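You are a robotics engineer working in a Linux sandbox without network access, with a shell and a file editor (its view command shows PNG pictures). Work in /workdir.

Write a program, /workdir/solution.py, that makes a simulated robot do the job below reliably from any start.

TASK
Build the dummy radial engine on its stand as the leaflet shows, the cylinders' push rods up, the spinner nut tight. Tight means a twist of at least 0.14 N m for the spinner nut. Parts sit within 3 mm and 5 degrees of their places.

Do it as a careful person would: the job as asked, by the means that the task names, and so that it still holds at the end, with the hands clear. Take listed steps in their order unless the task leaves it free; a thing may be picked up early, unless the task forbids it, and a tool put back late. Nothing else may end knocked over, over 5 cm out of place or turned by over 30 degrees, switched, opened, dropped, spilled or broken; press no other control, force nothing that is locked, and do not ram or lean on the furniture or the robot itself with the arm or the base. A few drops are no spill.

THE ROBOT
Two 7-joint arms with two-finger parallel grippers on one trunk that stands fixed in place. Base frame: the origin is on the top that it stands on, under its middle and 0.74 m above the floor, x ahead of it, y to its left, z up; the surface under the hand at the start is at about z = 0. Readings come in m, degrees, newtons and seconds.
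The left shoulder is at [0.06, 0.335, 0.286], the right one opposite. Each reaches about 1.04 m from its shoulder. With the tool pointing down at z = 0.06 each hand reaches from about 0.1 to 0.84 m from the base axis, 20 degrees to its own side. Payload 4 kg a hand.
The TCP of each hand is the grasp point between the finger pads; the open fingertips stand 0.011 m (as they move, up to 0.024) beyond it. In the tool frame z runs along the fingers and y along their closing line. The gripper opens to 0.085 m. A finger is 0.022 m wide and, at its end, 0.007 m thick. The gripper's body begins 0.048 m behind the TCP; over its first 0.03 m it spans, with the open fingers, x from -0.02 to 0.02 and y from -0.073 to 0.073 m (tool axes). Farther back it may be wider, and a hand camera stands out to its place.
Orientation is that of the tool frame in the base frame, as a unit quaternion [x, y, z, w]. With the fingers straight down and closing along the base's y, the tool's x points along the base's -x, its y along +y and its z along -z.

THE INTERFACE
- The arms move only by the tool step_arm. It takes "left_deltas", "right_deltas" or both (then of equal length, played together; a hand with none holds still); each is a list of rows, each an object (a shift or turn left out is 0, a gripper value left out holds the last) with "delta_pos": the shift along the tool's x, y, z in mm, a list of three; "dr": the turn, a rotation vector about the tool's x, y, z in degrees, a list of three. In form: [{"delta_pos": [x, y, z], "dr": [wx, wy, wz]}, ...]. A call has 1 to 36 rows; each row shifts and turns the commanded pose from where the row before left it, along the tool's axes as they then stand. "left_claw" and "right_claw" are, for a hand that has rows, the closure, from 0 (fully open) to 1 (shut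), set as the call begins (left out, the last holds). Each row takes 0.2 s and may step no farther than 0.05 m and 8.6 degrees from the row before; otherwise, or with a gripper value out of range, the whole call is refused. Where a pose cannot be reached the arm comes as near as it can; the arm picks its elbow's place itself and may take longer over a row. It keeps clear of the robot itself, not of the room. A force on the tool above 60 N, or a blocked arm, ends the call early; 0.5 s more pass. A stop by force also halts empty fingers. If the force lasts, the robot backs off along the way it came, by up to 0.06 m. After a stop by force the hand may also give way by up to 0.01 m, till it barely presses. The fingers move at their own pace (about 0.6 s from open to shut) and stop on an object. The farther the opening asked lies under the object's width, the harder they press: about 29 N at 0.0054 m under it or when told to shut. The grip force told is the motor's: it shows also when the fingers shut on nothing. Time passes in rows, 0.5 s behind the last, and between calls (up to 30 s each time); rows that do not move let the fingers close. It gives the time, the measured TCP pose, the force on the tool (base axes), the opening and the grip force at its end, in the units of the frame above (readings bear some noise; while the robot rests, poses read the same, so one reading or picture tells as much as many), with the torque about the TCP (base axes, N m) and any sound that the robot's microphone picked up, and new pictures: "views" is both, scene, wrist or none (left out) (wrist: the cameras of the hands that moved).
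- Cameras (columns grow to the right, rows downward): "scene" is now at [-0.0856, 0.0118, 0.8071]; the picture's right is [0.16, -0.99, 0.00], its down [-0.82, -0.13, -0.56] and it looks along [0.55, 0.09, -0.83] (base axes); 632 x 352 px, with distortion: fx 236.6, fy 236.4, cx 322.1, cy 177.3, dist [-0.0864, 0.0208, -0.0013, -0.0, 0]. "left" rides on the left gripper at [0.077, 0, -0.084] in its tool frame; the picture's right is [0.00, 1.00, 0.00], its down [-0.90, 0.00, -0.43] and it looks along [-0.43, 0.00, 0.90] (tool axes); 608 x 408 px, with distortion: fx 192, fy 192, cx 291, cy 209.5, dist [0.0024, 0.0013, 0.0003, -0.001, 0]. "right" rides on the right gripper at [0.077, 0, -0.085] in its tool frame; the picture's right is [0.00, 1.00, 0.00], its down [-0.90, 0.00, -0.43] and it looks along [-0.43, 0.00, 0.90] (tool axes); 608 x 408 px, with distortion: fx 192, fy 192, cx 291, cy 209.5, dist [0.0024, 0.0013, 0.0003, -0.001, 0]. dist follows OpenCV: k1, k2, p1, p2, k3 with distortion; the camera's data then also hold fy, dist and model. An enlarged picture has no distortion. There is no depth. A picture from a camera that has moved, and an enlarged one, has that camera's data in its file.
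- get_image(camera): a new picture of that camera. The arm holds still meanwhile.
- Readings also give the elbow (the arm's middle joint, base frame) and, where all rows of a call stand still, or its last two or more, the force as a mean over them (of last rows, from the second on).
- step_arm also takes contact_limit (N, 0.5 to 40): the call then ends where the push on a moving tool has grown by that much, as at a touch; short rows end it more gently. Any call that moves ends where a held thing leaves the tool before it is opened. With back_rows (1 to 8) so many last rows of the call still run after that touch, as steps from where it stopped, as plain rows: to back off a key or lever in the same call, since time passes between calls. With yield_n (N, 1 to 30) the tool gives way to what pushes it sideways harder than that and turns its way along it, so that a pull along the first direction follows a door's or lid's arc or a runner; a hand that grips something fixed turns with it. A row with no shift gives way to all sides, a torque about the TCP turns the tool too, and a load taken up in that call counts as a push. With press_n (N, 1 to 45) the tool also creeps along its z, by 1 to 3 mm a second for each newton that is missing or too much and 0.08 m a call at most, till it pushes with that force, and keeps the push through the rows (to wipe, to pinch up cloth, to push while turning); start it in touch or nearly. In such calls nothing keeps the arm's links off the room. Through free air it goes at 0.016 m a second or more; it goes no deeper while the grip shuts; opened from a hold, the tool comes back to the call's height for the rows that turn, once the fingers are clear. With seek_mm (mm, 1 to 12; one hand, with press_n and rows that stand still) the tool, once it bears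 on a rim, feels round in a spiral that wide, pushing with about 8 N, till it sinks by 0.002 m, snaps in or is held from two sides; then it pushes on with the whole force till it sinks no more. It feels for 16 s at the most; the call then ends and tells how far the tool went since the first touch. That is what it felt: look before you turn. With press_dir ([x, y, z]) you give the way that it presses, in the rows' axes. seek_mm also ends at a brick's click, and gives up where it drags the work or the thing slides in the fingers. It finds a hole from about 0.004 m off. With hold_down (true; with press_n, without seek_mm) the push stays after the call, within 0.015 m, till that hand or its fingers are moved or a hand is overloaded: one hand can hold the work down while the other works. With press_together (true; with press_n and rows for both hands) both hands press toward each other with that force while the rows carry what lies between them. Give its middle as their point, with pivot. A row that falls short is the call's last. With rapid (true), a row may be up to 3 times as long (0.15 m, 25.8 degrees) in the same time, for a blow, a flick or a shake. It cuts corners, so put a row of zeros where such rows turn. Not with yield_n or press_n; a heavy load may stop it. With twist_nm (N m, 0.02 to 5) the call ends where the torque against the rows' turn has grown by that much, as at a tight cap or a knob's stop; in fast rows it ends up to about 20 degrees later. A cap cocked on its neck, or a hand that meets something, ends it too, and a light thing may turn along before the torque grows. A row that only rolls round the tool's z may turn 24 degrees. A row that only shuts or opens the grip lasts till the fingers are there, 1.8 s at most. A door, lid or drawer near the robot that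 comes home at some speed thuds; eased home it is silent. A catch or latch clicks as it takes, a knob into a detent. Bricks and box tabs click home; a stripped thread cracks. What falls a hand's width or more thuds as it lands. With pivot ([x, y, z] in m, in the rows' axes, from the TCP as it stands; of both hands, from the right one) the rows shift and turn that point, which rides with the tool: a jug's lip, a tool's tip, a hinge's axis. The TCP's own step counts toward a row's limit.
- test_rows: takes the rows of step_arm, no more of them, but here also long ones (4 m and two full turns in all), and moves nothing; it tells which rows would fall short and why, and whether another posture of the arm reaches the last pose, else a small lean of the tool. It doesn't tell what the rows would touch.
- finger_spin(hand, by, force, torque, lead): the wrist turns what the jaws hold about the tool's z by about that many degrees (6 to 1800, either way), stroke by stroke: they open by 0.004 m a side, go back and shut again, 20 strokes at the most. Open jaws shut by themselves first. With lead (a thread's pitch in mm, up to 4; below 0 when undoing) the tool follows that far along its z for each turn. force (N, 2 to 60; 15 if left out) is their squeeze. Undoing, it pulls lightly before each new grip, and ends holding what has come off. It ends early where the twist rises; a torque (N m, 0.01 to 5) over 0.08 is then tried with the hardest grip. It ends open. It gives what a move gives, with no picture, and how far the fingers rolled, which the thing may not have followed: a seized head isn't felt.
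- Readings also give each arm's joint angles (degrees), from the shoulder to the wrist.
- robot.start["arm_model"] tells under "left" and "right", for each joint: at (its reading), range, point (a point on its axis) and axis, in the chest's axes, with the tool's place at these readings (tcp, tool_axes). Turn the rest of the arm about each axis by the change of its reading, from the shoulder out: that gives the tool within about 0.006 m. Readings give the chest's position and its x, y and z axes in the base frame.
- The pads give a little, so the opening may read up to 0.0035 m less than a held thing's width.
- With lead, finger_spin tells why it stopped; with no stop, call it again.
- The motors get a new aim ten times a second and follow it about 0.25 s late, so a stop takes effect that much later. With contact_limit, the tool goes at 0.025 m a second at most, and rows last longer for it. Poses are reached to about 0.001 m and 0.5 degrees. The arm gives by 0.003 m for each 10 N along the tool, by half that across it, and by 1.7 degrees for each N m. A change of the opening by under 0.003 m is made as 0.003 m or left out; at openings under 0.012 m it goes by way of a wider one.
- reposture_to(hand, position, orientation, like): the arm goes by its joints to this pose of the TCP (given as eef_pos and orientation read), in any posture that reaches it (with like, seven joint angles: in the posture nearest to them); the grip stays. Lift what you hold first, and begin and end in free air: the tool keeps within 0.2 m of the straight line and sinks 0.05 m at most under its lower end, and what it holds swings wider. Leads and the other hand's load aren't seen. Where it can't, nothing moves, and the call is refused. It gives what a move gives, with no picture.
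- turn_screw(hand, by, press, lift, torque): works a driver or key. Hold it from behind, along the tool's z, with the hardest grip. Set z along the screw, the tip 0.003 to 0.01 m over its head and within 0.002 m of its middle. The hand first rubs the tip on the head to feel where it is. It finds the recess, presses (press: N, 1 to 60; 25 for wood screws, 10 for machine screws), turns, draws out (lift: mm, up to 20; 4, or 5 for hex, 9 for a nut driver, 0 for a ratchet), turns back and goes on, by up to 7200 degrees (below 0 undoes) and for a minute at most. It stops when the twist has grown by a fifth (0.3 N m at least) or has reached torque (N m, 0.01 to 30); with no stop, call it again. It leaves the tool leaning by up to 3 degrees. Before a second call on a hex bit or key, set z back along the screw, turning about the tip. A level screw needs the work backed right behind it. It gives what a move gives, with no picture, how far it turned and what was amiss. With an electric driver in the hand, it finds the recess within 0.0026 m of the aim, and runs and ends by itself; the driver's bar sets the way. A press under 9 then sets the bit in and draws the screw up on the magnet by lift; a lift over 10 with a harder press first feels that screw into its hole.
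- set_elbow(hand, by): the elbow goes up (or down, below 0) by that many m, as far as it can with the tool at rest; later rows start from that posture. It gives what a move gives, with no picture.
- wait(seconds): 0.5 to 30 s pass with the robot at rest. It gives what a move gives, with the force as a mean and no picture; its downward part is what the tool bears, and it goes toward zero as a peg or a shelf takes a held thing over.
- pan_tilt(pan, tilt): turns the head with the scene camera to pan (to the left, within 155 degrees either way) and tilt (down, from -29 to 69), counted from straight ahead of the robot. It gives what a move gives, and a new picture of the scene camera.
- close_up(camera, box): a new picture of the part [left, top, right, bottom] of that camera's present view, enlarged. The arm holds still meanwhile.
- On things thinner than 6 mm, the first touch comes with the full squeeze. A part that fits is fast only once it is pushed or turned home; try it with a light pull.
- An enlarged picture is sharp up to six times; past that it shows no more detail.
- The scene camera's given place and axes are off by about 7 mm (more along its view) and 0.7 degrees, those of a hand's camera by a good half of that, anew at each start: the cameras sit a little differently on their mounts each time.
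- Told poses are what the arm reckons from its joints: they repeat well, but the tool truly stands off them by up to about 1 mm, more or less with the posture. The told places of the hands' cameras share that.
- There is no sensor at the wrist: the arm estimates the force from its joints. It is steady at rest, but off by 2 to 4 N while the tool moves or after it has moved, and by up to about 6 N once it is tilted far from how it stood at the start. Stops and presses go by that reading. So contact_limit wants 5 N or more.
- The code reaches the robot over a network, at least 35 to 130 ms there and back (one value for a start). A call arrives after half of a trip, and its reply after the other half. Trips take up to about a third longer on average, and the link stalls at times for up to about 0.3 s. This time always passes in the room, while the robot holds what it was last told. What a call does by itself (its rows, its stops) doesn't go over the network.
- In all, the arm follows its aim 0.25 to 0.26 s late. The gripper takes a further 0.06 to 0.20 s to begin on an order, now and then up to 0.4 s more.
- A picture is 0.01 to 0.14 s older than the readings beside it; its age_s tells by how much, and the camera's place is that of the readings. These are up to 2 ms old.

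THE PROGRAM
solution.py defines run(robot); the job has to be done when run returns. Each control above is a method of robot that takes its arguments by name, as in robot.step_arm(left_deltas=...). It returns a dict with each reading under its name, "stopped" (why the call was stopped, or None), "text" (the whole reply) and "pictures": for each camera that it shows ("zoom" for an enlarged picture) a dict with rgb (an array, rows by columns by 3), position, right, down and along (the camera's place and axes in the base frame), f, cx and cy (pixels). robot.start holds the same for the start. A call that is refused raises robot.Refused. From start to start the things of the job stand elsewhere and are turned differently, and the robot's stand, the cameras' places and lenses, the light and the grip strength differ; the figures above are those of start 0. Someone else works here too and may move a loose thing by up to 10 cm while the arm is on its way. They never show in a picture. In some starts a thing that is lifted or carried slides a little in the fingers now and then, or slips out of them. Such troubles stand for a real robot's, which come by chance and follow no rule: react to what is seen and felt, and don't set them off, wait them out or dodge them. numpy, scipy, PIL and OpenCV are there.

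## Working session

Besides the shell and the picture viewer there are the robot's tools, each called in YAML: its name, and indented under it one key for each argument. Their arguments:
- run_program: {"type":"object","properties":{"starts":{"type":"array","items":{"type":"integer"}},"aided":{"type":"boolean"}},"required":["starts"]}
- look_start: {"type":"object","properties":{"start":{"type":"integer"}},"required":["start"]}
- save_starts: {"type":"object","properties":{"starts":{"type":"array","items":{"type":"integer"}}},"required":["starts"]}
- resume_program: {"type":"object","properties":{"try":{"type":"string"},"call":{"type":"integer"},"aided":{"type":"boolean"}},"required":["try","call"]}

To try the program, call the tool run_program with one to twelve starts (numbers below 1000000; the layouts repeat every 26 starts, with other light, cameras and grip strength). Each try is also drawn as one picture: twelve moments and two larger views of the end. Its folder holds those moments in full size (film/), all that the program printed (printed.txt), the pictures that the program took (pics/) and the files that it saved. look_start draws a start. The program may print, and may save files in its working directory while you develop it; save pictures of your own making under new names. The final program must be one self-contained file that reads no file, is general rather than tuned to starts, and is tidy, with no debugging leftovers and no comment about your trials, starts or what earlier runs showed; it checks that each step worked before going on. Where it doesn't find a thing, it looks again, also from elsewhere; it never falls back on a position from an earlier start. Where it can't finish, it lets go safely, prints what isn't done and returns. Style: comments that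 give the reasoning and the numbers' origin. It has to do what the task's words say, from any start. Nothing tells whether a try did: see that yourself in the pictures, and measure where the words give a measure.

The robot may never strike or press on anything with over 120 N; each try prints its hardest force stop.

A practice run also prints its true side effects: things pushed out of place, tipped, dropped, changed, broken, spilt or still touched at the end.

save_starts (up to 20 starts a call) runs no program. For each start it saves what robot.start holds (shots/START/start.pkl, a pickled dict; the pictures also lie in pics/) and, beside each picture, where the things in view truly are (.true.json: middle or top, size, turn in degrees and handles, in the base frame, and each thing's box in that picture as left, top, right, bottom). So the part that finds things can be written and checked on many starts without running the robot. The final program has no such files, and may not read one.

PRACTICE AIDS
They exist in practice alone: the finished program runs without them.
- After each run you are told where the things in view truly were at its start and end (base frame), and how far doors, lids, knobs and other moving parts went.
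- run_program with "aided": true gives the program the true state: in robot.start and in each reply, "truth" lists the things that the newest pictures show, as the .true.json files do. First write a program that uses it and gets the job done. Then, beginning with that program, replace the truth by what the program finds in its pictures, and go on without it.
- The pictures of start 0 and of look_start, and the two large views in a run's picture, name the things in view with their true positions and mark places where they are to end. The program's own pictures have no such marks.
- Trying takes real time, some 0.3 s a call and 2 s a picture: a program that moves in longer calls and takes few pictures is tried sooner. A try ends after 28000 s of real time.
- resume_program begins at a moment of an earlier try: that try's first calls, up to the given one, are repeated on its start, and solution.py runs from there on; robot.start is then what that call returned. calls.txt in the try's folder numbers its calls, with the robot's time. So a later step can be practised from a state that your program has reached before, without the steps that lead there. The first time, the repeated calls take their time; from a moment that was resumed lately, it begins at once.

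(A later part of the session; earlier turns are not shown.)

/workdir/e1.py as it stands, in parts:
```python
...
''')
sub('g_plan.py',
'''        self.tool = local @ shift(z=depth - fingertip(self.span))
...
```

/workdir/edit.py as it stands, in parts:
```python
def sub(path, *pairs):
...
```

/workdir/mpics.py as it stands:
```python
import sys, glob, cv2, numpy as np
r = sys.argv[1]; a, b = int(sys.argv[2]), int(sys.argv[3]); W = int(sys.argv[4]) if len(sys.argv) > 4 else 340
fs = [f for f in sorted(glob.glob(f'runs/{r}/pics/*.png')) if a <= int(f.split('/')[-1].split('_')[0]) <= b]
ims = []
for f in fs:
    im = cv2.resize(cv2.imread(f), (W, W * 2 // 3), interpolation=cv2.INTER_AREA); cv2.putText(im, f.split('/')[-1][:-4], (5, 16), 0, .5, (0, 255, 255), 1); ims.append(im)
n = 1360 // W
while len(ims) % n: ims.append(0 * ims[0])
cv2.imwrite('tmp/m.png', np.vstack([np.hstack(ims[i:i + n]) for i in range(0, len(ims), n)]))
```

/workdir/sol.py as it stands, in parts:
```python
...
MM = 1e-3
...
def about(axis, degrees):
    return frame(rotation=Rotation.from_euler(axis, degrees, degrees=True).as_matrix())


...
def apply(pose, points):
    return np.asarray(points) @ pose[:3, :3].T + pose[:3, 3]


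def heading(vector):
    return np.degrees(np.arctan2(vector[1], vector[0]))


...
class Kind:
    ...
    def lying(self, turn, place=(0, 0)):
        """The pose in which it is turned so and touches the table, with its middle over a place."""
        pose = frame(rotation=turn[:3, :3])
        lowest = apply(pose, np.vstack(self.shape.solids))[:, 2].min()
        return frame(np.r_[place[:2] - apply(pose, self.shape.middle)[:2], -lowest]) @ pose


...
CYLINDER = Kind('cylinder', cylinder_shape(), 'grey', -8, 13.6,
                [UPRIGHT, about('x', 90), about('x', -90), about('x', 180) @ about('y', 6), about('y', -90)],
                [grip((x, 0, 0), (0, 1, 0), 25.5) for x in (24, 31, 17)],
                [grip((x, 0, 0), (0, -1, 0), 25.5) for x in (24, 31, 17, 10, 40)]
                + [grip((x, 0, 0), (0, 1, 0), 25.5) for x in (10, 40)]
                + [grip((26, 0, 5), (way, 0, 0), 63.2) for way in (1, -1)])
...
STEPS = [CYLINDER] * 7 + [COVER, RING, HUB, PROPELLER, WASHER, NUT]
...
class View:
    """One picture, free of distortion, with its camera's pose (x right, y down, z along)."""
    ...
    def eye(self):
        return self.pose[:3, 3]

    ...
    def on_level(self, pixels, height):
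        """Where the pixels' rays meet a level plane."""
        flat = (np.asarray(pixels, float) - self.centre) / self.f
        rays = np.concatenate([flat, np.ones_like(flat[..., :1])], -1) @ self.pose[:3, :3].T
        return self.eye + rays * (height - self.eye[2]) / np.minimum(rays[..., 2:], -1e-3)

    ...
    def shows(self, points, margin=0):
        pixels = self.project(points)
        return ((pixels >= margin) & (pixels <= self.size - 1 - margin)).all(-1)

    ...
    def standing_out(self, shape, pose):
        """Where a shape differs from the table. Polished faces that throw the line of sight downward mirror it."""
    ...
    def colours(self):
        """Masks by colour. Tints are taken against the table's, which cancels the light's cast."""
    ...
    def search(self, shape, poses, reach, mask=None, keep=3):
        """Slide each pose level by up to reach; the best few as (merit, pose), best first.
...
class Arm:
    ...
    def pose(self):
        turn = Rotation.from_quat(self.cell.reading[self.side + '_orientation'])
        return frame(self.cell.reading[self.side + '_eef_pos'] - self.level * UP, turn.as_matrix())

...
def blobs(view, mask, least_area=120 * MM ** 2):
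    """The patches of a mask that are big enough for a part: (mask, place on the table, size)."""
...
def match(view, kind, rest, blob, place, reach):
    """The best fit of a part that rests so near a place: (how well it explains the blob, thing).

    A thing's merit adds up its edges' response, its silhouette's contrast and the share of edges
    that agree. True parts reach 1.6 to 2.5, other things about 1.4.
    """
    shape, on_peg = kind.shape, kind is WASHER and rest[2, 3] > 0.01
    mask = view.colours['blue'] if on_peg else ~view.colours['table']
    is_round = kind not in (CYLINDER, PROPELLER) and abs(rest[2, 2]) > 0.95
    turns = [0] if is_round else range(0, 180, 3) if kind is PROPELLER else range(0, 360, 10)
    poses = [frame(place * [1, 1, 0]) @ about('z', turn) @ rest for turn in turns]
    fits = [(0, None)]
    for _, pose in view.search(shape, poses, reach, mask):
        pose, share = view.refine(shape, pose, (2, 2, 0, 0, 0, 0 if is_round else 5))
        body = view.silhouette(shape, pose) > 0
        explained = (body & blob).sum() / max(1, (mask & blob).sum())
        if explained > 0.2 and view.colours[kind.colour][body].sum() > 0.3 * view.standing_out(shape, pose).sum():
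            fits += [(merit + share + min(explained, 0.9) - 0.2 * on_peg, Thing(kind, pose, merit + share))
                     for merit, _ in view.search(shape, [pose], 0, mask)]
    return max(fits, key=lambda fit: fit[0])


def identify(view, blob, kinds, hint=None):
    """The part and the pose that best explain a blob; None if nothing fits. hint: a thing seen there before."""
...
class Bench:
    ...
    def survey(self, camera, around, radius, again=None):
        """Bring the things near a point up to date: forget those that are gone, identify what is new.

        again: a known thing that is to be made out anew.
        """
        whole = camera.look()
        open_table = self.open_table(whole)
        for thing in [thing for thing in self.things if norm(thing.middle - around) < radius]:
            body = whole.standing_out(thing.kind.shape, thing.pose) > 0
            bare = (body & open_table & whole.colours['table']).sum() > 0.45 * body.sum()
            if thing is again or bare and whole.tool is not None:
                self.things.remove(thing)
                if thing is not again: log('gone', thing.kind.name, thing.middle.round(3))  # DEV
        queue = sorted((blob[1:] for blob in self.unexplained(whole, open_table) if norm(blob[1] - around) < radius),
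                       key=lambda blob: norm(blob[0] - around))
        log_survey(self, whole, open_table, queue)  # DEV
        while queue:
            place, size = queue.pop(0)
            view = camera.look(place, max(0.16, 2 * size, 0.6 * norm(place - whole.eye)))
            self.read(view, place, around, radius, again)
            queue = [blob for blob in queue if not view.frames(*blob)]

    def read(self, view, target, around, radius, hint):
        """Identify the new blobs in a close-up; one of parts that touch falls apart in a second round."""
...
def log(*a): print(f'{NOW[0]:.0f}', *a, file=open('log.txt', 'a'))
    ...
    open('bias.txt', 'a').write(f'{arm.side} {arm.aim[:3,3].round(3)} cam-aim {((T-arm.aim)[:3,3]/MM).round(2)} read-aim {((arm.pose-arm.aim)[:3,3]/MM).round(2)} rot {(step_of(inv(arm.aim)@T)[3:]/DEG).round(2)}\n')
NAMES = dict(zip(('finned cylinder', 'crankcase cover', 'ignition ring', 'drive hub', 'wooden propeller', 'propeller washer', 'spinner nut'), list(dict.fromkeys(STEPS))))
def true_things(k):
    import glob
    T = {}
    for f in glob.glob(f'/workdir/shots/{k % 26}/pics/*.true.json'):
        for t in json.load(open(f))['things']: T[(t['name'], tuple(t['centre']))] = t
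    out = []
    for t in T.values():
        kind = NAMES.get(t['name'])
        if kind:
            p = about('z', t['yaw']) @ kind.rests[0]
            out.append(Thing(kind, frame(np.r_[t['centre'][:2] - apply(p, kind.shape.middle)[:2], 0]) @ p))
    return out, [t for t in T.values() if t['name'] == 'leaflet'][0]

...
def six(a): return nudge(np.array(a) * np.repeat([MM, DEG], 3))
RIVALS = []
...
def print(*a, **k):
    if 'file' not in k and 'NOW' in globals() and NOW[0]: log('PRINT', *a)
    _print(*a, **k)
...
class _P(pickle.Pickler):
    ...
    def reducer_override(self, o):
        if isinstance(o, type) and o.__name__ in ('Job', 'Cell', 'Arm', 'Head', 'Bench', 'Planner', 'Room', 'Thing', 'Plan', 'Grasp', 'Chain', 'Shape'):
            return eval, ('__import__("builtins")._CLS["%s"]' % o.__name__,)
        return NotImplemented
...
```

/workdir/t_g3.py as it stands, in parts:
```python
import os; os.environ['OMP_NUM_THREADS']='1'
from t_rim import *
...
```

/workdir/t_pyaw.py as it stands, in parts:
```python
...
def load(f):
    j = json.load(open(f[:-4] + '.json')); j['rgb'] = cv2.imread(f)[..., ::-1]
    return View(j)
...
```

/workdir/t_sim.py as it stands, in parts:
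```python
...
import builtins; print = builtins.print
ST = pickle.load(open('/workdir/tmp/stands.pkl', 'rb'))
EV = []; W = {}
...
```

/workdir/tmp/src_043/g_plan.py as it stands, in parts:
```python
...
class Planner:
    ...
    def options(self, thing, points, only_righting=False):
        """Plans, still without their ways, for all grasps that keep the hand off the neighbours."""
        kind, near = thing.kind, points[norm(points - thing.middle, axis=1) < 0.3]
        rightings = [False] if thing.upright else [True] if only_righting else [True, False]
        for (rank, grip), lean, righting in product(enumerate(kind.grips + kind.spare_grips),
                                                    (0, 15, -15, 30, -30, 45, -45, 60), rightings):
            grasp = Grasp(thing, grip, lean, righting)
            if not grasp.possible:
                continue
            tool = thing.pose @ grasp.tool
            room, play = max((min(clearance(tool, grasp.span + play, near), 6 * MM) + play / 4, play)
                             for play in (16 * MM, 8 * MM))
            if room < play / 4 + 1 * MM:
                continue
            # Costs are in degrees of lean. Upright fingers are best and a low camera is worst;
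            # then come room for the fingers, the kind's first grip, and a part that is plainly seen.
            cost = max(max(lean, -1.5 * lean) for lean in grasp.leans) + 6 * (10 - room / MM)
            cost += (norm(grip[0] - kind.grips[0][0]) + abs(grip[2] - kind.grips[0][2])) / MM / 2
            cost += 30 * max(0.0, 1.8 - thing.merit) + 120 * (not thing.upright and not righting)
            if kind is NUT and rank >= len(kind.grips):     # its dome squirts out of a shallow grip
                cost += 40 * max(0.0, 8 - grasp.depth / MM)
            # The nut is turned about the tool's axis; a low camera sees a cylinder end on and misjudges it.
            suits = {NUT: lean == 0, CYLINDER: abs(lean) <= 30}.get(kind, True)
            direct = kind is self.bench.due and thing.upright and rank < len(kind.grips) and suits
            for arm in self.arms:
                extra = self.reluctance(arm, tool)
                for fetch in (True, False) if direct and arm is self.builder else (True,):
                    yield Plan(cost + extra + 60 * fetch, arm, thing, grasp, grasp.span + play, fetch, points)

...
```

```bash
cd /workdir && cat > tmp/rep358.py <<'E'
import sys; sys.path.insert(0,'/workdir')
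import os; os.chdir('/workdir/tmp')
from sol import *
import json
def view(name):
    d=json.load(open(f'/workdir/runs/044_start358/pics/{name}.json')); d['rgb']=cv2.imread(f'/workdir/runs/044_start358/pics/{name}.png')[...,::-1]
    v=View(d, np.array([-.7,-.55,-.6])*MM, six([.73,.93,-5.88,.17,.07,0])); return v
v=view('034_zoom')
for blob,place,size in blobs(v,~v.colours['table']):
    if norm(place-[.21,-.041,.012])<.03:
        t=identify(v,blob,dict.fromkeys(STEPS))
        print(place,size,t and (t.kind.name,t.middle,heading(t.pose[:3,0]),t.pose[2,2],t.merit),RIVALS)
true=CYLINDER.lying(about('z',153),np.array([.21,-.041,0]))
print(apply(true,CYLINDER.shape.middle))
ims=[]
for n in '027_right','044_right','062_right','071_right','078_right','107_right','134_right','162_right','166_right':
    w=view(n)
    body=w.standing_out(CYLINDER.shape,t.pose)>0
    print(n, body.sum(), (body&w.colours['table']).sum()/max(1,body.sum()), w.eye.round(3))
    im=w.rgb[...,::-1].copy()
    cs,_=cv2.findContours(body.astype(np.uint8),cv2.RETR_EXTERNAL,cv2.CHAIN_APPROX_NONE); cv2.drawContours(im,cs,-1,(0,255,255),1)
    cv2.putText(im,n,(5,20),0,.6,(0,255,255),2)
    ims.append(cv2.resize(im,(450,302)))
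cv2.imwrite('/workdir/tmp/m.png',np.vstack([np.hstack(ims[i:i+3]) for i in range(0,9,3)]))
E
python tmp/rep358.py; grep -n "def lying" -A12 src/b_shapes.py; sed -n 60,95p src/f_survey.py
```

```text
[ 0.20468979 -0.03906287  0.012     ] 0.06928664944963925 ('cylinder', array([ 0.20851287, -0.04105158,  0.01424509]), np.float64(153.6219750637945), np.float64(-0.9945218953678368), np.float64(1.9732096862126065)) [('cyl', 2.72), ('cyl', 2.66), ('cyl', 2.54)]
[ 0.21   -0.041   0.0154]
027_right 300 0.24 [ 0.403 -0.154  0.485]
044_right 1608 0.22388059701492538 [ 0.178 -0.246  0.245]
062_right 78 0.782051282051282 [-0.024 -0.198  0.245]
071_right 0 0.0 [ 0.585 -0.102  0.245]
078_right 3616 0.14629424778761063 [ 0.254 -0.091  0.199]
107_right 3819 0.3249541764859911 [ 0.232 -0.308  0.215]
134_right 745 0.24161073825503357 [ 0.439 -0.34   0.2  ]
162_right 2202 0.12079927338782924 [ 0.133 -0.164  0.218]
166_right 2882 0.02359472588480222 [ 0.128 -0.178  0.206]
199:    def lying(self, turn, place=(0, 0)):
200-        """The pose in which it is turned so and touches the table, with its middle over a place."""
201-        pose = frame(rotation=turn[:3, :3])
202-        lowest = apply(pose, np.vstack(self.shape.solids))[:, 2].min()
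203-        return frame(np.r_[place[:2] - apply(pose, self.shape.middle)[:2], -lowest]) @ pose
204-
205-
206-def grip(point, line, span):
207-    return np.array(point) * MM, np.array(line), span * MM
208-
209-
210-def all_round(height, span):
211-    return [grip((0, 0, height), about('z', turn)[:3, 1], span) for turn in range(0, 360, 15)]
    local = apply(inv(table), top)[:, :2]
    bounds = np.array([local.min(0), local.max(0)])
    # The wall rises from the top's rear edge. The head may put that 20 mm too far off, but the arms stand clear of it.
    bounds[1, 1] = max(bounds[1, 1] - 0.02, *(arm.chain.points[1] @ table[:3, 1] + 0.095 for arm in cell.arms))
    return Room(frame(plate) @ table @ about('z', 90), leaflet, table, bounds)


def survey_room(cell):
    """Look left and right of the arms; if that does not do, farther round and farther out as well."""
    views = [View(cell.head.lens)] + [cell.head.turn(pan, 62) for pan in (-40, 40)]
    with suppress(Setback):
        return room_in(cell, views)
    return room_in(cell, views + [cell.head.turn(pan, 45) for pan in (75, 25, -25, -75)])


# ---------------------------------------------------------------- finding the parts

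class Thing:
    """A part, where it was last seen, how well the picture bore that out, and whether that is enough to go by."""

    def __init__(self, kind, pose, merit=0.0, sure=True):
        self.kind, self.pose, self.merit, self.sure = kind, pose, merit, sure

    @property
    def middle(self):
        return apply(self.pose, self.kind.shape.middle)

    @property
    def upright(self):
        return self.pose[2, 2] > 0.95


def blobs(view, mask, least_area=120 * MM ** 2):
    """The patches of a mask that are big enough for a part: (mask, place on the table, size)."""
    closed = cv2.morphologyEx(mask.astype(np.uint8), cv2.MORPH_CLOSE, np.ones((3, 3), np.uint8))
    count, labels, stats, centres = cv2.connectedComponentsWithStats(closed)
```

View /workdir/tmp/m.png

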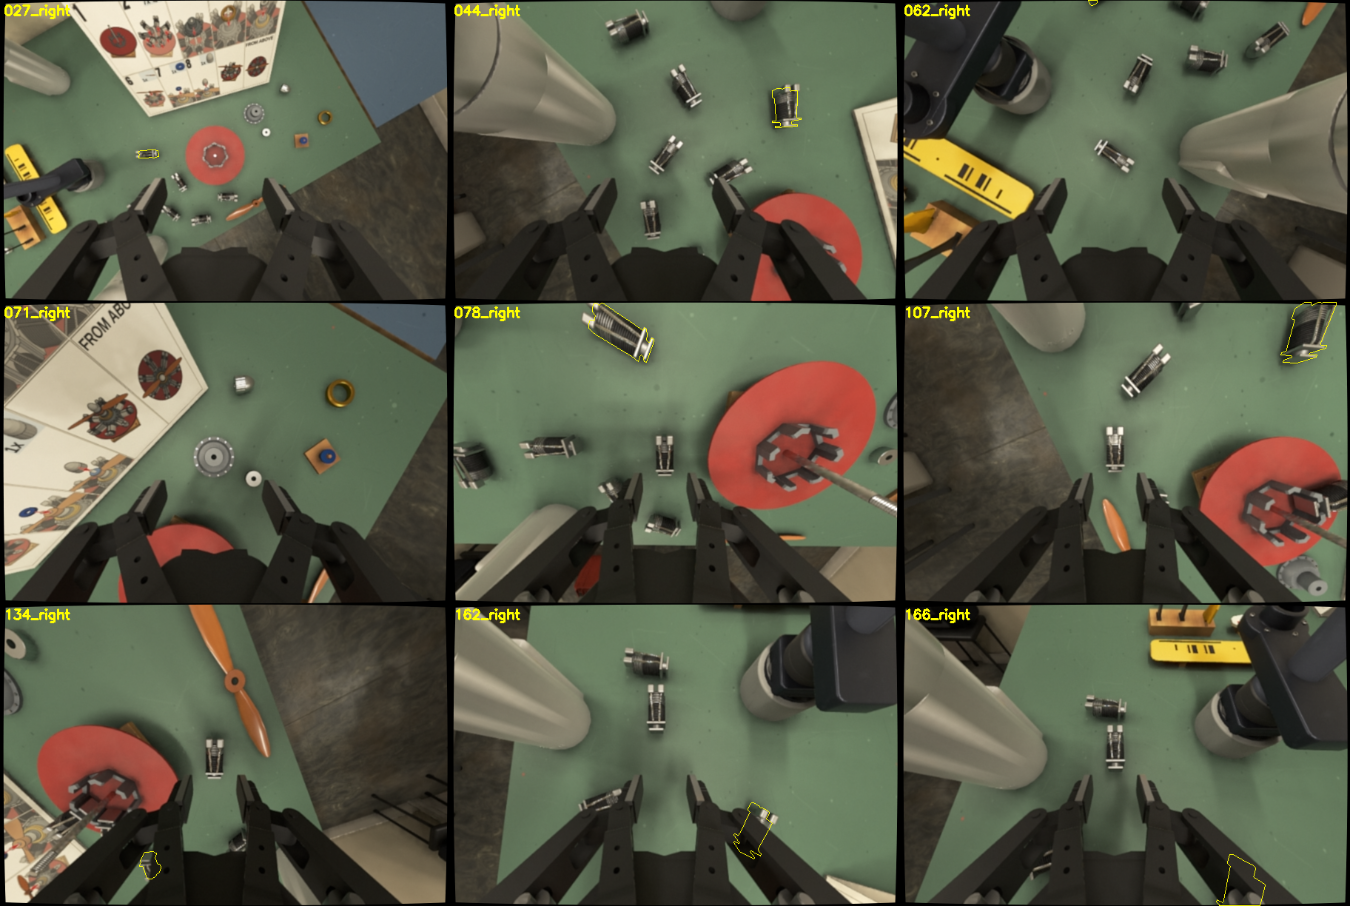

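```bash
cd /workdir && ls -d runs/04* runs/03* | tr '\n' ' '; nproc; cat > tmp/t_yaw.py <<'E'
import sys, glob, time, os
sys.path.insert(0,'/workdir'); os.environ['OMP_NUM_THREADS']='1'; os.environ['OPENBLAS_NUM_THREADS']='1'
import re
src=open('/workdir/sol.py').read()
from multiprocessing import Pool
mods={}
for step in (10,5):
    g={'__name__':'m%d'%step}; exec(src.replace('else range(0, 360, 10)','else range(0, 360, %d)'%step),g); mods[step]=g
def one(f):
    out=[]
    for step,g in mods.items():
        np=g['np']; g['cv2'].setNumThreads(1)
        v,d=g['kept'](f)
        blob=g['cv2'].imdecode(d['blob'],0)>0
        at=v.on_level(np.argwhere(blob).mean(0)[::-1],.012)
        T=[t for t in d['truth'] if t['name']=='finned cylinder' and np.linalg.norm(np.array(t['centre'])-at)<.02]
        if not T: return None
        t0=time.process_time()
        th=g['identify'](v,blob,dict.fromkeys(g['STEPS']))
        dt=time.process_time()-t0
        if th is None: out.append((0,99,0,dt)); continue
        err=(g['heading'](th.pose[:3,0])-T[0]['yaw']+180)%360-180
        ok=th.kind is g['CYLINDER'] and (th.upright==(T[0]['tilt']<10))
        out.append((th.merit,abs(err),ok,dt))
    return f,out
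fs=[]
for r in sys.argv[1:]: fs+=sorted(glob.glob(f'/workdir/runs/{r}*/k*_found.pkl'))
import pickle
fs=[f for f in fs if pickle.load(open(f,'rb'))['name'] in ('cylinder',None)]
with Pool(os.cpu_count()) as p: R=[r for r in p.map(one,fs) if r]
import numpy as np
A=np.array([r[1] for r in R],float)
print(len(A))
for k,s in enumerate(mods):
    a=A[:,k]; print(s,'merit',np.percentile(a[:,0],[1,5,25,50]).round(2),'err>2.5',(a[:,1]>2.5).sum(),'wrong',(a[:,2]==0).sum(),'time',a[:,3].mean().round(2))
for (f,o) in R:
    if abs(o[0][0]-o[1][0])>.25 or not o[1][2]: print(f[14:],np.round(o,2).tolist())
E
cd tmp && time python t_yaw.py 045 042
```

```text
runs/030_start6 runs/031_start4 runs/032_start1 runs/033_start10 runs/033_start11 runs/033_start13 runs/033_start14 runs/033_start16 runs/033_start20 runs/033_start21 runs/033_start22 runs/033_start23 runs/033_start24 runs/033_start25 runs/033_start9 runs/034_start208 runs/034_start210 runs/034_start212 runs/034_start218 runs/034_start219 runs/034_start220 runs/034_start223 runs/034_start225 runs/034_start227 runs/034_start230 runs/034_start231 runs/034_start232 runs/035_start235 runs/035_start238 runs/035_start239 runs/035_start240 runs/035_start242 runs/035_start243 runs/035_start247 runs/035_start248 runs/035_start253 runs/035_start254 runs/035_start257 runs/035_start259 runs/036_start312 runs/036_start313 runs/036_start314 runs/036_start315 runs/036_start316 runs/036_start317 runs/036_start318 runs/036_start319 runs/036_start320 runs/036_start321 runs/036_start322 runs/036_start323 runs/037_start324 runs/037_start325 runs/037_start326 runs/037_start327 runs/037_start328 runs/037_start329 runs/037_start330 runs/037_start331 runs/037_start332 runs/037_start333 runs/037_start334 runs/037_start335 runs/038_start328 runs/039_start328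 runs/040_start235 runs/041_start235 runs/042_start1014 runs/042_start1016 runs/042_start1028 runs/042_start1030 runs/042_start1035 runs/042_start1037 runs/042_start1038 runs/042_start1039 runs/042_start1054 runs/042_start1080 runs/043_start338 runs/043_start339 runs/043_start340 runs/043_start341 runs/043_start342 runs/043_start343 runs/043_start344 runs/043_start345 runs/043_start346 runs/043_start347 runs/043_start348 runs/043_start349 runs/044_start350 runs/044_start351 runs/044_start352 runs/044_start353 runs/044_start354 runs/044_start355 runs/044_start356 runs/044_start357 runs/044_start358 runs/044_start359 runs/044_start360 runs/044_start361 runs/045_start358 2
202
10 merit [1.61 1.66 2.04 2.16] err>2.5 29 wrong 1 time 0.72
5 merit [1.84 1.98 2.11 2.2 ] err>2.5 0 wrong 0 time 0.86
045_start358/k010_found.pkl [[1.81, 3.59, 1.0, 1.54], [2.08, 0.38, 1.0, 0.8]]
045_start358/k021_found.pkl [[1.66, 3.0, 1.0, 1.29], [2.09, 0.11, 1.0, 0.68]]
045_start358/k025_found.pkl [[1.6, 4.63, 1.0, 1.33], [2.0, 0.7, 1.0, 0.72]]
045_start358/k058_found.pkl [[1.69, 2.13, 1.0, 1.45], [1.99, 0.37, 1.0, 2.29]]
042_start1014/k008_found.pkl [[1.83, 3.02, 1.0, 1.5], [2.24, 0.69, 1.0, 0.75]]
042_start1014/k016_found.pkl [[1.63, 5.26, 1.0, 1.39], [2.11, 0.75, 1.0, 0.7]]
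042_start1014/k026_found.pkl [[1.72, 2.57, 1.0, 1.36], [2.07, 0.35, 1.0, 0.7]]
042_start1014/k055_found.pkl [[1.91, 3.12, 1.0, 1.43], [2.32, 0.69, 1.0, 0.7]]
042_start1016/k018_found.pkl [[1.68, 3.75, 1.0, 1.3], [2.13, 0.37, 1.0, 0.71]]
042_start1016/k037_found.pkl [[1.63, 4.17, 1.0, 1.34], [2.14, 0.24, 1.0, 0.72]]
042_start1016/k058_found.pkl [[1.93, 3.03, 1.0, 1.51], [2.32, 0.03, 1.0, 0.81]]
042_start1016/k066_found.pkl [[1.67, 3.39, 1.0, 1.38], [2.18, 0.14, 1.0, 0.68]]
042_start1028/k020_found.pkl [[1.82, 2.66, 1.0, 1.4], [2.12, 0.25, 1.0, 0.75]]
042_start1028/k024_found.pkl [[1.7, 4.23, 1.0, 1.36], [2.08, 0.4, 1.0, 0.71]]
042_start1030/k043_found.pkl [[1.79, 2.83, 1.0, 1.42], [2.14, 0.01, 1.0, 0.74]]
042_start1030/k047_found.pkl [[1.62, 4.54, 1.0, 1.42], [2.23, 0.99, 1.0, 0.73]]
042_start1030/k050_found.pkl [[1.97, 2.64, 1.0, 1.48], [2.31, 0.43, 1.0, 0.84]]
042_start1035/k052_found.pkl [[1.6, 3.76, 1.0, 1.35], [2.03, 0.1, 1.0, 0.68]]
042_start1035/k068_found.pkl [[1.61, 4.02, 1.0, 1.3], [2.09, 1.03, 1.0, 0.66]]
042_start1035/k071_found.pkl [[1.7, 3.51, 1.0, 1.31], [2.2, 0.06, 1.0, 0.7]]
042_start1037/k044_found.pkl [[1.95, 2.84, 1.0, 1.56], [2.32, 0.55, 1.0, 0.84]]
042_start1038/k016_found.pkl [[1.75, 3.61, 1.0, 1.41], [2.14, 0.47, 1.0, 0.76]]
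042_start1038/k022_found.pkl [[2.03, 2.55, 1.0, 0.55], [2.3, 0.39, 1.0, 0.81]]
042_start1038/k058_found.pkl [[1.67, 4.81, 1.0, 1.45], [2.13, 0.25, 1.0, 0.75]]
042_start1039/k027_found.pkl [[1.66, 3.69, 1.0, 1.35], [2.0, 0.39, 1.0, 2.07]]
042_start1039/k050_found.pkl [[1.99, 1.78, 1.0, 1.45], [2.24, 0.41, 1.0, 0.77]]
042_start1054/k020_found.pkl [[1.66, 3.43, 1.0, 1.45], [2.03, 0.16, 1.0, 0.75]]
042_start1054/k026_found.pkl [[1.64, 4.44, 1.0, 1.35], [2.11, 0.23, 1.0, 0.7]]
042_start1080/k022_found.pkl [[1.66, 3.57, 1.0, 1.4], [2.06, 0.06, 1.0, 0.73]]
042_start1080/k026_found.pkl [[1.62, 4.06, 1.0, 1.37], [2.05, 0.14, 1.0, 0.7]]
real	2m57.988s
user	5m21.206s
sys	0m2.490s
```

```bash
cd /workdir && cat > tmp/t_yaw2.py <<'E'
import sys, glob, time, os
sys.path.insert(0,'/workdir'); os.environ['OMP_NUM_THREADS']='1'; os.environ['OPENBLAS_NUM_THREADS']='1'
src=open('/workdir/tmp/sol_before.py').read()
from multiprocessing import Pool
mods={}
for step in (10,5):
    g={'__name__':'m%d'%step}; exec(src.replace('else range(0, 360, 10)','else range(0, 360, %d)'%step),g); mods[step]=g
def one(f):
    out=[]
    for step,g in mods.items():
        np=g['np']; g['cv2'].setNumThreads(1)
        v,d=g['kept'](f)
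        blob=g['cv2'].imdecode(d['blob'],0)>0
        at=v.on_level(np.argwhere(blob).mean(0)[::-1],.012)
        T=[t for t in d['truth'] if t['name'] in g['NAMES'] and np.linalg.norm(np.array(t['centre'])-at)<.03]
        t0=time.process_time()
        th=g['identify'](v,blob,dict.fromkeys(g['STEPS']))
        dt=time.process_time()-t0
        out.append((th and th.kind.name, th and round(th.pose[2,2],2), th and round(th.merit,2), round(dt,1)))
    return f,out,[(t['name'],t['tilt']) for t in T]
fs=[]
for r in sys.argv[1:]: fs+=sorted(glob.glob(f'/workdir/runs/{r}*/k*_found.pkl'))
import pickle
fs=[f for f in fs if pickle.load(open(f,'rb'))['name'] != 'cylinder']
with Pool(os.cpu_count()) as p: R=[r for r in p.map(one,fs,chunksize=2) if r]
print(len(R), [round(sum(r[1][k][3] for r in R)/len(R),2) for k in (0,1)])
for f,o,T in R:
    if o[0][0]!=o[1][0] or o[0][0] and (abs(o[0][1]-o[1][1])>.3 or abs(o[0][2]-o[1][2])>.15): print(f[14:],[tuple(str(x) for x in a) for a in o],T)
E
cp sol.py tmp/sol_before.py
python - <<'E'
from edit import sub
sub('f_survey.py', "else range(0, 360, 10)", "else range(0, 360, 5)",
"""            bare = (body & open_table & whole.colours['table']).sum() > 0.45 * body.sum()
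            if thing is again or bare and whole.tool is not None:
""", """            bare = (body & open_table & whole.colours['table']).sum() > 0.45 * body.sum()
            # Only a hand's camera is exact enough to miss a thing, and not by a sliver of it at the picture's edge.
            if thing is again or bare and whole.tool is not None and whole.shows(thing.middle):
""")
E
./build.sh; cd tmp; time python t_yaw2.py 045 042
```

```text
233 [0.77, 1.12]
042_start1016/k035_found.pkl [('spinner nut', '-0.0', '1.52', '1.2'), ('None', 'None', 'None', '2.0')] []
real	3m47.938s
user	7m28.140s
sys	0m0.848s
```

```bash
cd /workdir && grep -n wait runs/044_start350/calls.txt; ls runs/044_start350/pics/*.png | sed 's/.*\///; s/.png//' | tr '\n' ' '
```

```text
62:62 122.1 s wait
86:86 167.9 s wait
238:238 380.2 s wait
482:482 784.1 s wait
506:506 838.4 s wait
565:565 1119.0 s wait
000_left 000_right 000_scene 001_scene 002_scene 006_zoom 010_zoom 013_zoom 016_zoom 018_zoom 021_zoom 024_right 026_right 027_zoom 028_zoom 029_zoom 031_zoom 032_zoom 033_zoom 034_zoom 036_zoom 037_zoom 038_zoom 041_right 042_zoom 043_zoom 044_zoom 047_right 048_zoom 049_zoom 052_right 053_zoom 054_zoom 056_scene 057_zoom 058_scene 059_zoom 062_right 063_zoom 070_right 071_zoom 081_right 082_zoom 089_right 090_zoom 103_zoom 110_right 111_zoom 116_right 117_zoom 127_zoom 136_zoom 148_zoom 151_right 152_zoom 158_right 159_zoom 169_zoom 179_zoom 184_right 185_zoom 193_zoom 203_zoom 208_right 209_zoom 219_zoom 228_zoom 235_right 236_zoom 245_zoom 254_zoom 263_zoom 276_zoom 284_right 285_zoom 293_zoom 303_zoom 308_right 309_zoom 317_zoom 324_right 325_zoom 335_zoom 345_zoom 349_right 350_zoom 358_zoom 367_right 368_zoom 378_zoom 387_zoom 391_right 392_zoom 400_zoom 408_zoom 413_right 414_zoom 422_zoom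 427_zoom 433_right 434_zoom 442_zoom 447_zoom 452_right 453_zoom 462_zoom 469_right 478_right 479_zoom 483_right 484_zoom 491_zoom 496_zoom 500_right 501_zoom 509_zoom 515_right 516_zoom 521_right 522_zoom 532_right 533_zoom 535_right 536_zoom 539_right 540_zoom 544_right 545_zoom 560_right 561_zoom 566_right 567_zoom 577_zoom 586_right 587_zoom 595_zoom 605_right 615_zoom 617_right 
```

```bash
cd /workdir && python mpics.py 044_start350 235 303 450; sed -n 205,250p runs/044_start350/calls.txt | paste - - -
```

```text
205 338.6 s step_arm	206 340.9 s step_arm	207 342.1 s step_arm
208 343.5 s step_arm	209 344.8 s reposture_to	210 347.9 s reposture_to
211 349.3 s reposture_to	212 351.1 s step_arm	213 351.4 s close_up
214 352.8 s step_arm	215 353.5 s step_arm	216 354.3 s step_arm
217 355.2 s step_arm	218 356.4 s step_arm	219 357.4 s step_arm
220 358.2 s step_arm	221 358.2 s close_up	222 359.5 s step_arm
223 362.1 s step_arm	224 362.9 s step_arm	225 365.3 s step_arm
226 366.2 s step_arm	227 366.9 s step_arm	228 367.8 s step_arm
229 368.5 s step_arm	230 368.6 s close_up	231 369.9 s step_arm
232 372.4 s step_arm	233 373.1 s step_arm	234 375.1 s step_arm
235 376.0 s step_arm	236 376.8 s step_arm	237 377.6 s step_arm
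238 380.2 s wait	239 381.8 s step_arm	240 384.9 s reposture_to
241 386.3 s step_arm	242 386.4 s close_up	243 388.4 s step_arm
244 389.3 s step_arm	245 390.3 s step_arm	246 391.7 s step_arm
247 394.1 s reposture_to	248 395.0 s step_arm	249 395.1 s get_image
250 395.3 s close_up		
```

View /workdir/tmp/m.png

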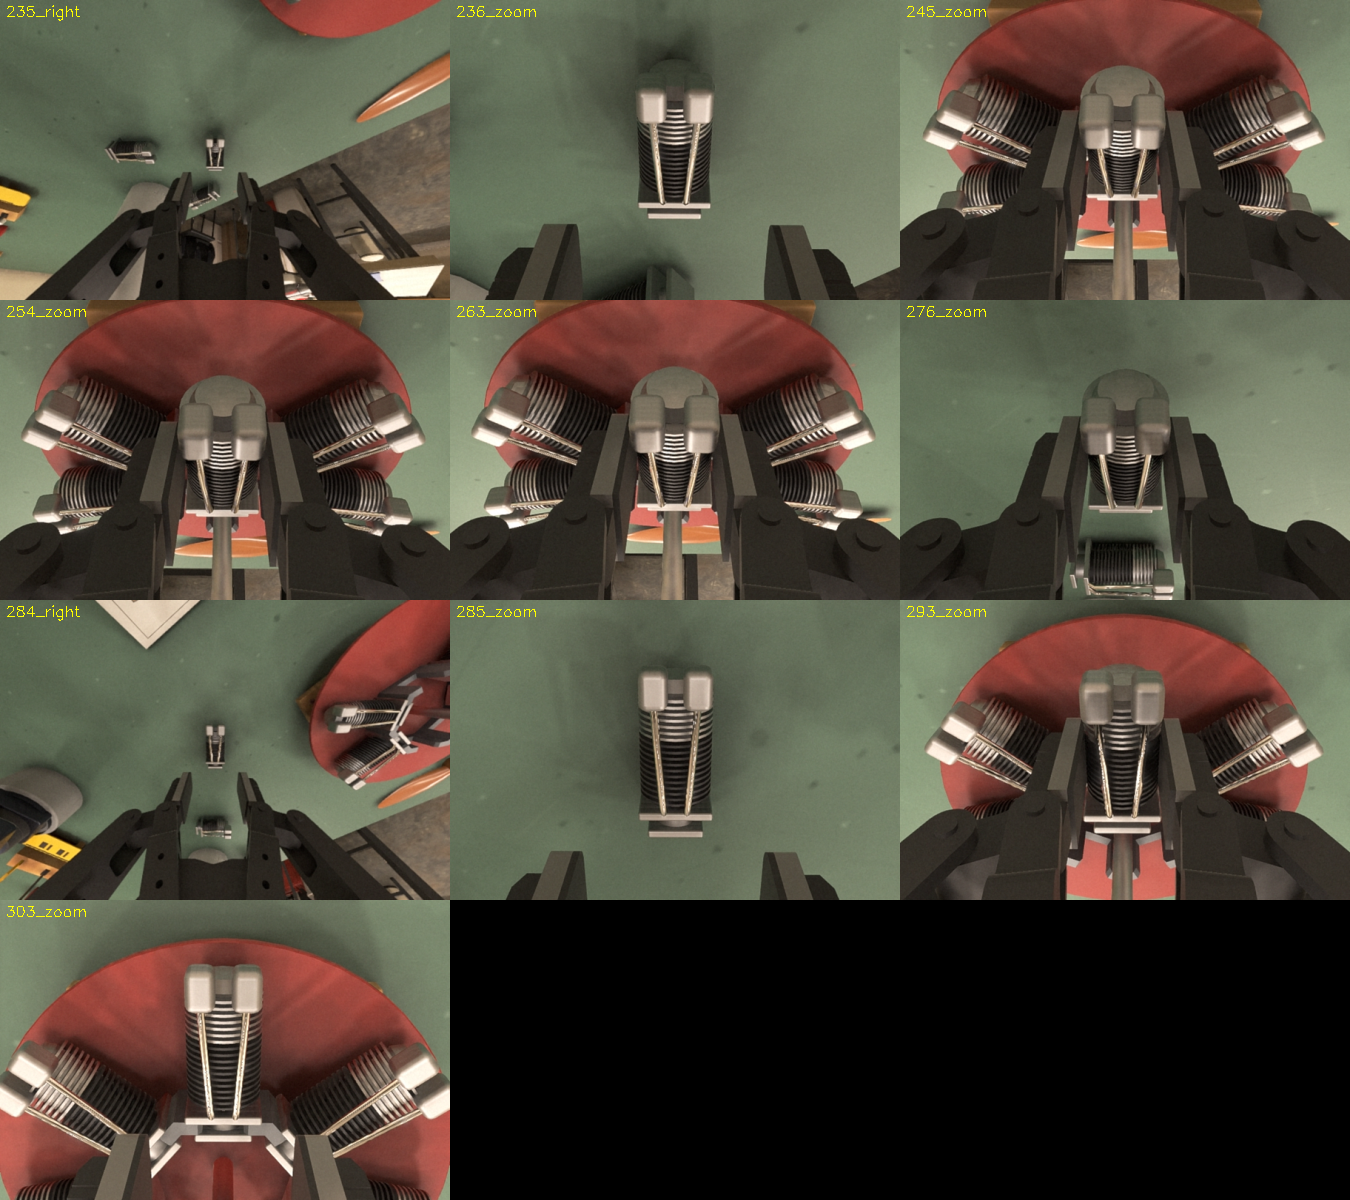

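```bash
cd /workdir && python - <<'E'
import glob,re,collections
S=collections.defaultdict(lambda:[0,0,0])
for f in sorted(glob.glob('runs/0[34]*/log.txt')):
    lean=None
    for l in open(f):
        m=re.search(r'PLAN (\S+).*leans \[ *(-?\d+)',l)
        if m: lean=int(m[2]) if m[1]=='cylinder' and 'fetch' not in l else None; n=0
        if ' depth ' in l and lean is not None:
            if n==0: S[lean][0]+=1; S[lean][1]+= 'False' in l
            if n==2: S[lean][2]+= 'False' in l
            n+=1
for k in sorted(S): print(k,S[k])
E
```

```text
-45 [3, 0, 0]
-30 [7, 1, 0]
-15 [22, 2, 0]
0 [273, 0, 0]
15 [21, 0, 0]
```

```bash
cd /workdir && python - <<'E'
from edit import sub
sub('g_plan.py', "CYLINDER: abs(lean) <= 30}", "CYLINDER: -15 <= lean <= 30}")
E
./build.sh
for r in 043_start341 043_start343 044_start350 044_start353 044_start357 044_start360 044_start361; do echo == $r; cat runs/$r/printed.txt | tr '\n' ' '; echo; grep -B8 ' wait' runs/$r/calls.txt | awk '/^--/{print "";next}{printf "%s:%s:%s ", $1,$2,substr($4,1,5)}'; echo; done; W=200 ./lg.sh 045_start358 560 800 | grep -v "glide margin"
```

```text
== 043_start341
Setback: the drive hub slipped out. Setback: the spinner nut slipped out. Setback: the spinner nut slipped out. Setback: the spinner nut slipped out. The engine is built and its nut is tight. 
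287:446.2:step_ 288:446.2:get_i 289:446.4:close 290:448.0:step_ 291:450.4:step_ 292:451.6:step_ 293:453.1:step_ 294:454.9:repos 295:457.5:wait 
383:576.9:get_i 384:577.1:close 385:579.1:step_ 386:581.5:step_ 387:582.6:step_ 388:584.0:step_ 389:585.5:repos 390:587.1:repos 391:589.7:wait 
418:634.9:get_i 419:635.1:close 420:637.2:step_ 421:639.6:step_ 422:640.7:step_ 423:642.3:step_ 424:643.8:repos 425:658.6:repos 426:661.2:wait 
442:679.9:step_ 443:680.0:get_i 444:680.1:close 445:682.5:step_ 446:684.8:step_ 447:686.0:step_ 448:687.9:step_ 449:695.5:repos 450:698.0:wait 
523:979.0:finge 524:990.5:finge 525:1001.9:finge 526:1002.9:step_ 527:1004.3:step_ 528:1004.3:close 529:1005.4:step_ 530:1005.4:get_i 531:1011.4:wait 
== 043_start343
Setback: the fingers missed the cylinder. Setback: the spinner nut slipped out. Setback: the spinner nut slipped out. The engine is built and its nut is tight. 
153:299.8:step_ 154:303.6:repos 155:304.6:step_ 156:304.7:get_i 157:304.9:close 158:306.9:step_ 159:309.3:step_ 160:310.5:step_ 161:313.1:wait 
378:670.9:get_i 379:671.2:close 380:671.6:close 381:673.5:step_ 382:675.9:step_ 383:677.1:step_ 384:678.7:step_ 385:680.3:repos 386:682.9:wait 
439:767.2:repos 440:768.0:step_ 441:768.1:get_i 442:768.3:close 443:770.0:step_ 444:772.5:step_ 445:774.2:step_ 446:775.7:step_ 447:778.4:wait 
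513:1055.2:finge 514:1066.9:finge 515:1078.3:finge 516:1079.3:step_ 517:1080.8:step_ 518:1080.9:close 519:1082.0:step_ 520:1082.1:get_i 521:1087.9:wait 
== 044_start350
Setback: the fingers missed the drive hub. Setback: the spinner nut slipped out. Setback: the cylinder does not go on. Setback: the spinner nut slipped out. Setback: the spinner nut slipped out. The engine is built and its nut is tight. 
54:110.7:repos 55:112.4:repos 56:113.5:step_ 57:113.6:get_i 58:113.8:close 59:115.9:step_ 60:118.3:step_ 61:119.5:step_ 62:122.1:wait 
78:149.7:step_ 79:151.1:step_ 80:153.1:repos 81:161.8:repos 82:163.1:repos 83:164.5:step_ 84:164.6:close 85:165.3:step_ 86:167.9:wait 
230:368.6:close 231:369.9:step_ 232:372.4:step_ 233:373.1:step_ 234:375.1:step_ 235:376.0:step_ 236:376.8:step_ 237:377.6:step_ 238:380.2:wait 
474:768.1:get_i 475:768.4:close 476:770.8:step_ 477:773.2:step_ 478:775.1:step_ 479:777.1:step_ 480:779.3:repos 481:781.5:repos 482:784.1:wait 
498:814.6:step_ 499:817.0:step_ 500:818.2:step_ 501:819.8:step_ 502:821.4:repos 503:833.2:repos 504:834.3:repos 505:835.8:step_ 506:838.4:wait 
557:1085.1:finge 558:1096.7:finge 559:1108.5:finge 560:1109.9:step_ 561:1111.3:step_ 562:1111.4:close 563:1112.5:step_ 564:1112.6:get_i 565:1119.0:wait 
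== 044_start353
Setback: the fingers missed the cylinder. Setback: the spinner nut slipped out. Setback: the spinner nut slipped out. The engine is built and its nut is tight. 
120:207.8:repos 121:211.2:repos 122:212.4:step_ 123:212.5:get_i 124:212.7:close 125:214.8:step_ 126:217.2:step_ 127:218.6:step_ 128:221.2:wait 
346:555.7:close 347:557.4:step_ 348:559.8:step_ 349:561.5:step_ 350:562.9:step_ 351:564.8:repos 352:569.3:repos 353:572.6:repos 354:575.2:wait 
374:605.4:get_i 375:605.6:close 376:608.9:step_ 377:611.3:step_ 378:612.5:step_ 379:613.3:step_ 380:614.1:step_ 381:615.3:step_ 382:617.9:wait 
449:899.0:finge 450:910.5:finge 451:921.9:finge 452:923.1:step_ 453:924.5:step_ 454:924.6:close 455:925.7:step_ 456:925.8:get_i 457:932.1:wait 
== 044_start357
Setback: the cylinder slipped out. Setback: the cylinder slipped out. Setback: the cylinder slipped out. Setback: the drive hub slipped out. The engine is built and its nut is tight. 
177:294.8:step_ 178:294.9:get_i 179:295.2:close 180:297.9:step_ 181:300.2:step_ 182:301.9:step_ 183:303.3:step_ 184:307.2:repos 185:309.8:wait 
195:326.6:get_i 196:326.8:close 197:329.3:step_ 198:331.7:step_ 199:332.7:step_ 200:334.1:step_ 201:336.3:repos 202:338.8:repos 203:341.3:wait 
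270:488.4:repos 271:489.4:step_ 272:489.6:get_i 273:489.8:close 274:491.9:step_ 275:494.5:step_ 276:496.2:step_ 277:497.9:step_ 278:500.5:wait 
487:859.6:repos 488:860.6:step_ 489:860.7:get_i 490:861.0:close 491:862.6:step_ 492:865.0:step_ 493:866.7:step_ 494:868.4:step_ 495:871.0:wait 
620:1254.5:finge 621:1267.0:finge 622:1278.4:finge 623:1279.4:step_ 624:1281.0:step_ 625:1281.0:close 626:1282.1:step_ 627:1282.2:get_i 628:1288.4:wait 
== 044_start360
Setback: the cover slipped out. Setback: the spinner nut slipped out. The engine is built and its nut is tight. 
234:363.1:repos 235:364.0:step_ 236:364.1:get_i 237:364.3:close 238:366.4:step_ 239:368.8:step_ 240:369.9:step_ 241:371.2:step_ 242:373.8:wait 
373:572.4:repos 374:573.3:step_ 375:573.4:get_i 376:573.6:close 377:576.0:step_ 378:578.5:step_ 379:580.0:step_ 380:581.5:step_ 381:584.0:wait 
442:855.9:finge 443:867.6:finge 444:878.8:finge 445:879.8:step_ 446:881.3:step_ 447:881.3:close 448:882.4:step_ 449:882.4:get_i 450:888.6:wait 
== 044_start361
Setback: the drive hub slipped out. Setback: the spinner nut slipped out. The engine is built and its nut is tight. 
39:97.8:step_ 40:100.1:step_ 41:101.6:step_ 42:102.4:step_ 43:103.1:step_ 44:104.7:step_ 45:106.1:repos 46:108.7:repos 47:111.2:wait 
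84:170.6:get_i 85:170.7:close 86:172.8:step_ 87:175.2:step_ 88:176.9:step_ 89:178.4:step_ 90:180.6:repos 91:181.7:repos 92:184.3:wait 
428:918.2:finge 429:930.3:finge 430:941.6:finge 431:942.6:step_ 432:944.0:step_ 433:944.0:close 434:945.1:step_ 435:945.2:get_i 436:951.0:wait 
566 shut z=26.1 off=[[0.1 0.23 0.07] [-0. -0.11 -0.16]] F=[-0.9 -0.5 -1.4] w=24.0 stop=None
573 held 79 propeller 1.27 [[-0.47 0.04 -0.28] [0.01 -0.31 4.99]] w=24.0 wooden p d=[-0.3 -0.1 -1.1] yaw -4.0 tilt 0
576 caught 12.9
585 ! step_arm stopped in row 3 (right hand): it sank and bears again, or is held from two sides; the commanded pose is now the measured one None [(array([0.4 , -0.157, 0.148] array([0.399, -0.157, 0.
586 depth [[-0.7 -0.13 -1.09] [0.41 -1.4 -0.14]] [-1.2 -0.2 2.4] True
588 square -1 1.33 wooden p d=[0.2 -0.2 -6.5] yaw -1.0 tilt 0
588 FITTED 80 propeller 0.76 [[-0.51 0.01 -0.06] [0.09 0.24 -1.06]] wooden p d=[0.2 -0.2 -0.5] yaw -1.0 tilt 0
593 PLAN washer right [0.677 -0.261 0.016] span 24 leans [0.] open 40 cost 12 
597 survey 81 1
597 found 82 washer yaw -0 up 1.00 m 2.58 [0.678 -0.261 0.016] [was:3.43 was:3.1 was:1.98] propelle d=[0.7 -0.1 -0. ] yaw -25.0 tilt 0
603 shut z=34.2 off=[[0.36 0.03 0.47] [0.23 -0. -0. ]] F=[-0.4 -1.4 0.6] w=22.4 stop=None
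608 held 83 washer 1.51 [[-1.36 0.11 -0.16] [-0. -0.07 -0. ]] w=22.0 propelle d=[-0.9 -0.4 -1.9] yaw -23.0 tilt 0
611 caught 15.5
617 ! step_arm stopped in row 3 (right hand): it sank and bears again, or is held from two sides; the commanded pose is now the measured one None [(array([0.402, -0.157, 0.157] array([0.4 , -0.157, 0.
618 depth [[-1.53 -0.29 4.57] [-0.11 -0.85 0.03]] [0.2 -0.3 -1. ] True
620 FITTED 84 washer 0.94 [[-0.49 -0.2 -0.07] [-0.03 0.05 0. ]] propelle d=[0.2 -0.2 -0.5] yaw -22.0 tilt 0
621 PLAN spinner nut right [0.712 -0.085 0.013] span 33 leans [0. 0.] open 49 cost 198 fetch 
626 survey 85 1
626 found 86 spinner nut yaw 125 up -0.00 m 2.19 [0.713 -0.085 0.013] [spi:3.24 spi:2.9 spi:2.67] spinner d=[-0.2 0.4 -0. ] yaw -46.0 tilt 90
632 shut z=25.4 off=[[0.31 -0.28 -0.11] [-0.22 -0.07 -0.1 ]] F=[-1.1 -0.9 -0.4] w=0.0 stop=None
632 PRINT Setback: the fingers missed the spinner nut.
642 survey 87 0
645 survey 88 1
645 found 89 spinner nut yaw 19 up -0.16 m 2.15 [0.66 -0.073 0.013] [spi:3.05 spi:2.97 spi:2.29] spinner d=[-1.5 -0.2 0.7] yaw 78.0 tilt 99
645 PLAN spinner nut right [0.66 -0.073 0.013] span 33 leans [0. 0.] open 49 cost 200 fetch 
653 survey 90 1
653 found 91 spinner nut yaw 23 up -0.16 m 2.13 [0.661 -0.074 0.013] [spi:3.18 spi:2.98 spi:2.54] spinner d=[-0. -0.6 0.7] yaw 78.0 tilt 99
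659 shut z=26.4 off=[[0.03 -0.47 -1.11] [0.06 -0.32 0.1 ]] F=[-0.1 -1.8 1. ] w=33.6 stop=None
664 ! reposture_to stopped (right hand): the held thing left the tool; the commanded pose is now the measured one None [(array([0.661, -0.074, 0.105] array([0.61 , -0.169, 0.123] 0.0, 'spinner nut']
664 PRINT Setback: the spinner nut slipped out.
672 survey 92 1
672 found 93 spinner nut yaw -0 up 1.00 m 1.98 [0.637 -0.139 0.017] [spi:2.88 spi:1.95 spi:1.9] spinner d=[-0.8 0.1 -0.5] yaw -110.0 tilt 0
672 PLAN spinner nut right [0.637 -0.139 0.017] span 26 leans [-0.] open 42 cost 13 
677 survey 94 1
677 found 95 spinner nut yaw 0 up 1.00 m 2.09 [0.638 -0.139 0.017] [spi:3.14 spi:2.81 spi:2.1] spinner d=[-0. 0.1 -0.5] yaw -110.0 tilt 0
683 shut z=26.8 off=[[0.14 0.41 0.25] [-0.26 -0.02 -0.23]] F=[-0.2 -1.4 -0.8] w=25.6 stop=None
691 held 96 spinner nut 1.14 [[-1.69 0.11 -0.04] [-0.01 -0. 0. ]] w=25.6 spinner d=[-0.9 0.3 -1.7] yaw -83.0 tilt 0
694 depth [[-0.58 0.61 6.69] [-0.16 -0.02 -0.15]] [-1.5 -1.2 0.4] True
757 spin 0.14 None 720.0
760 square -1 1.22 wooden p d=[0.2 -0.2 -6.5] yaw -1.0 tilt 0
```

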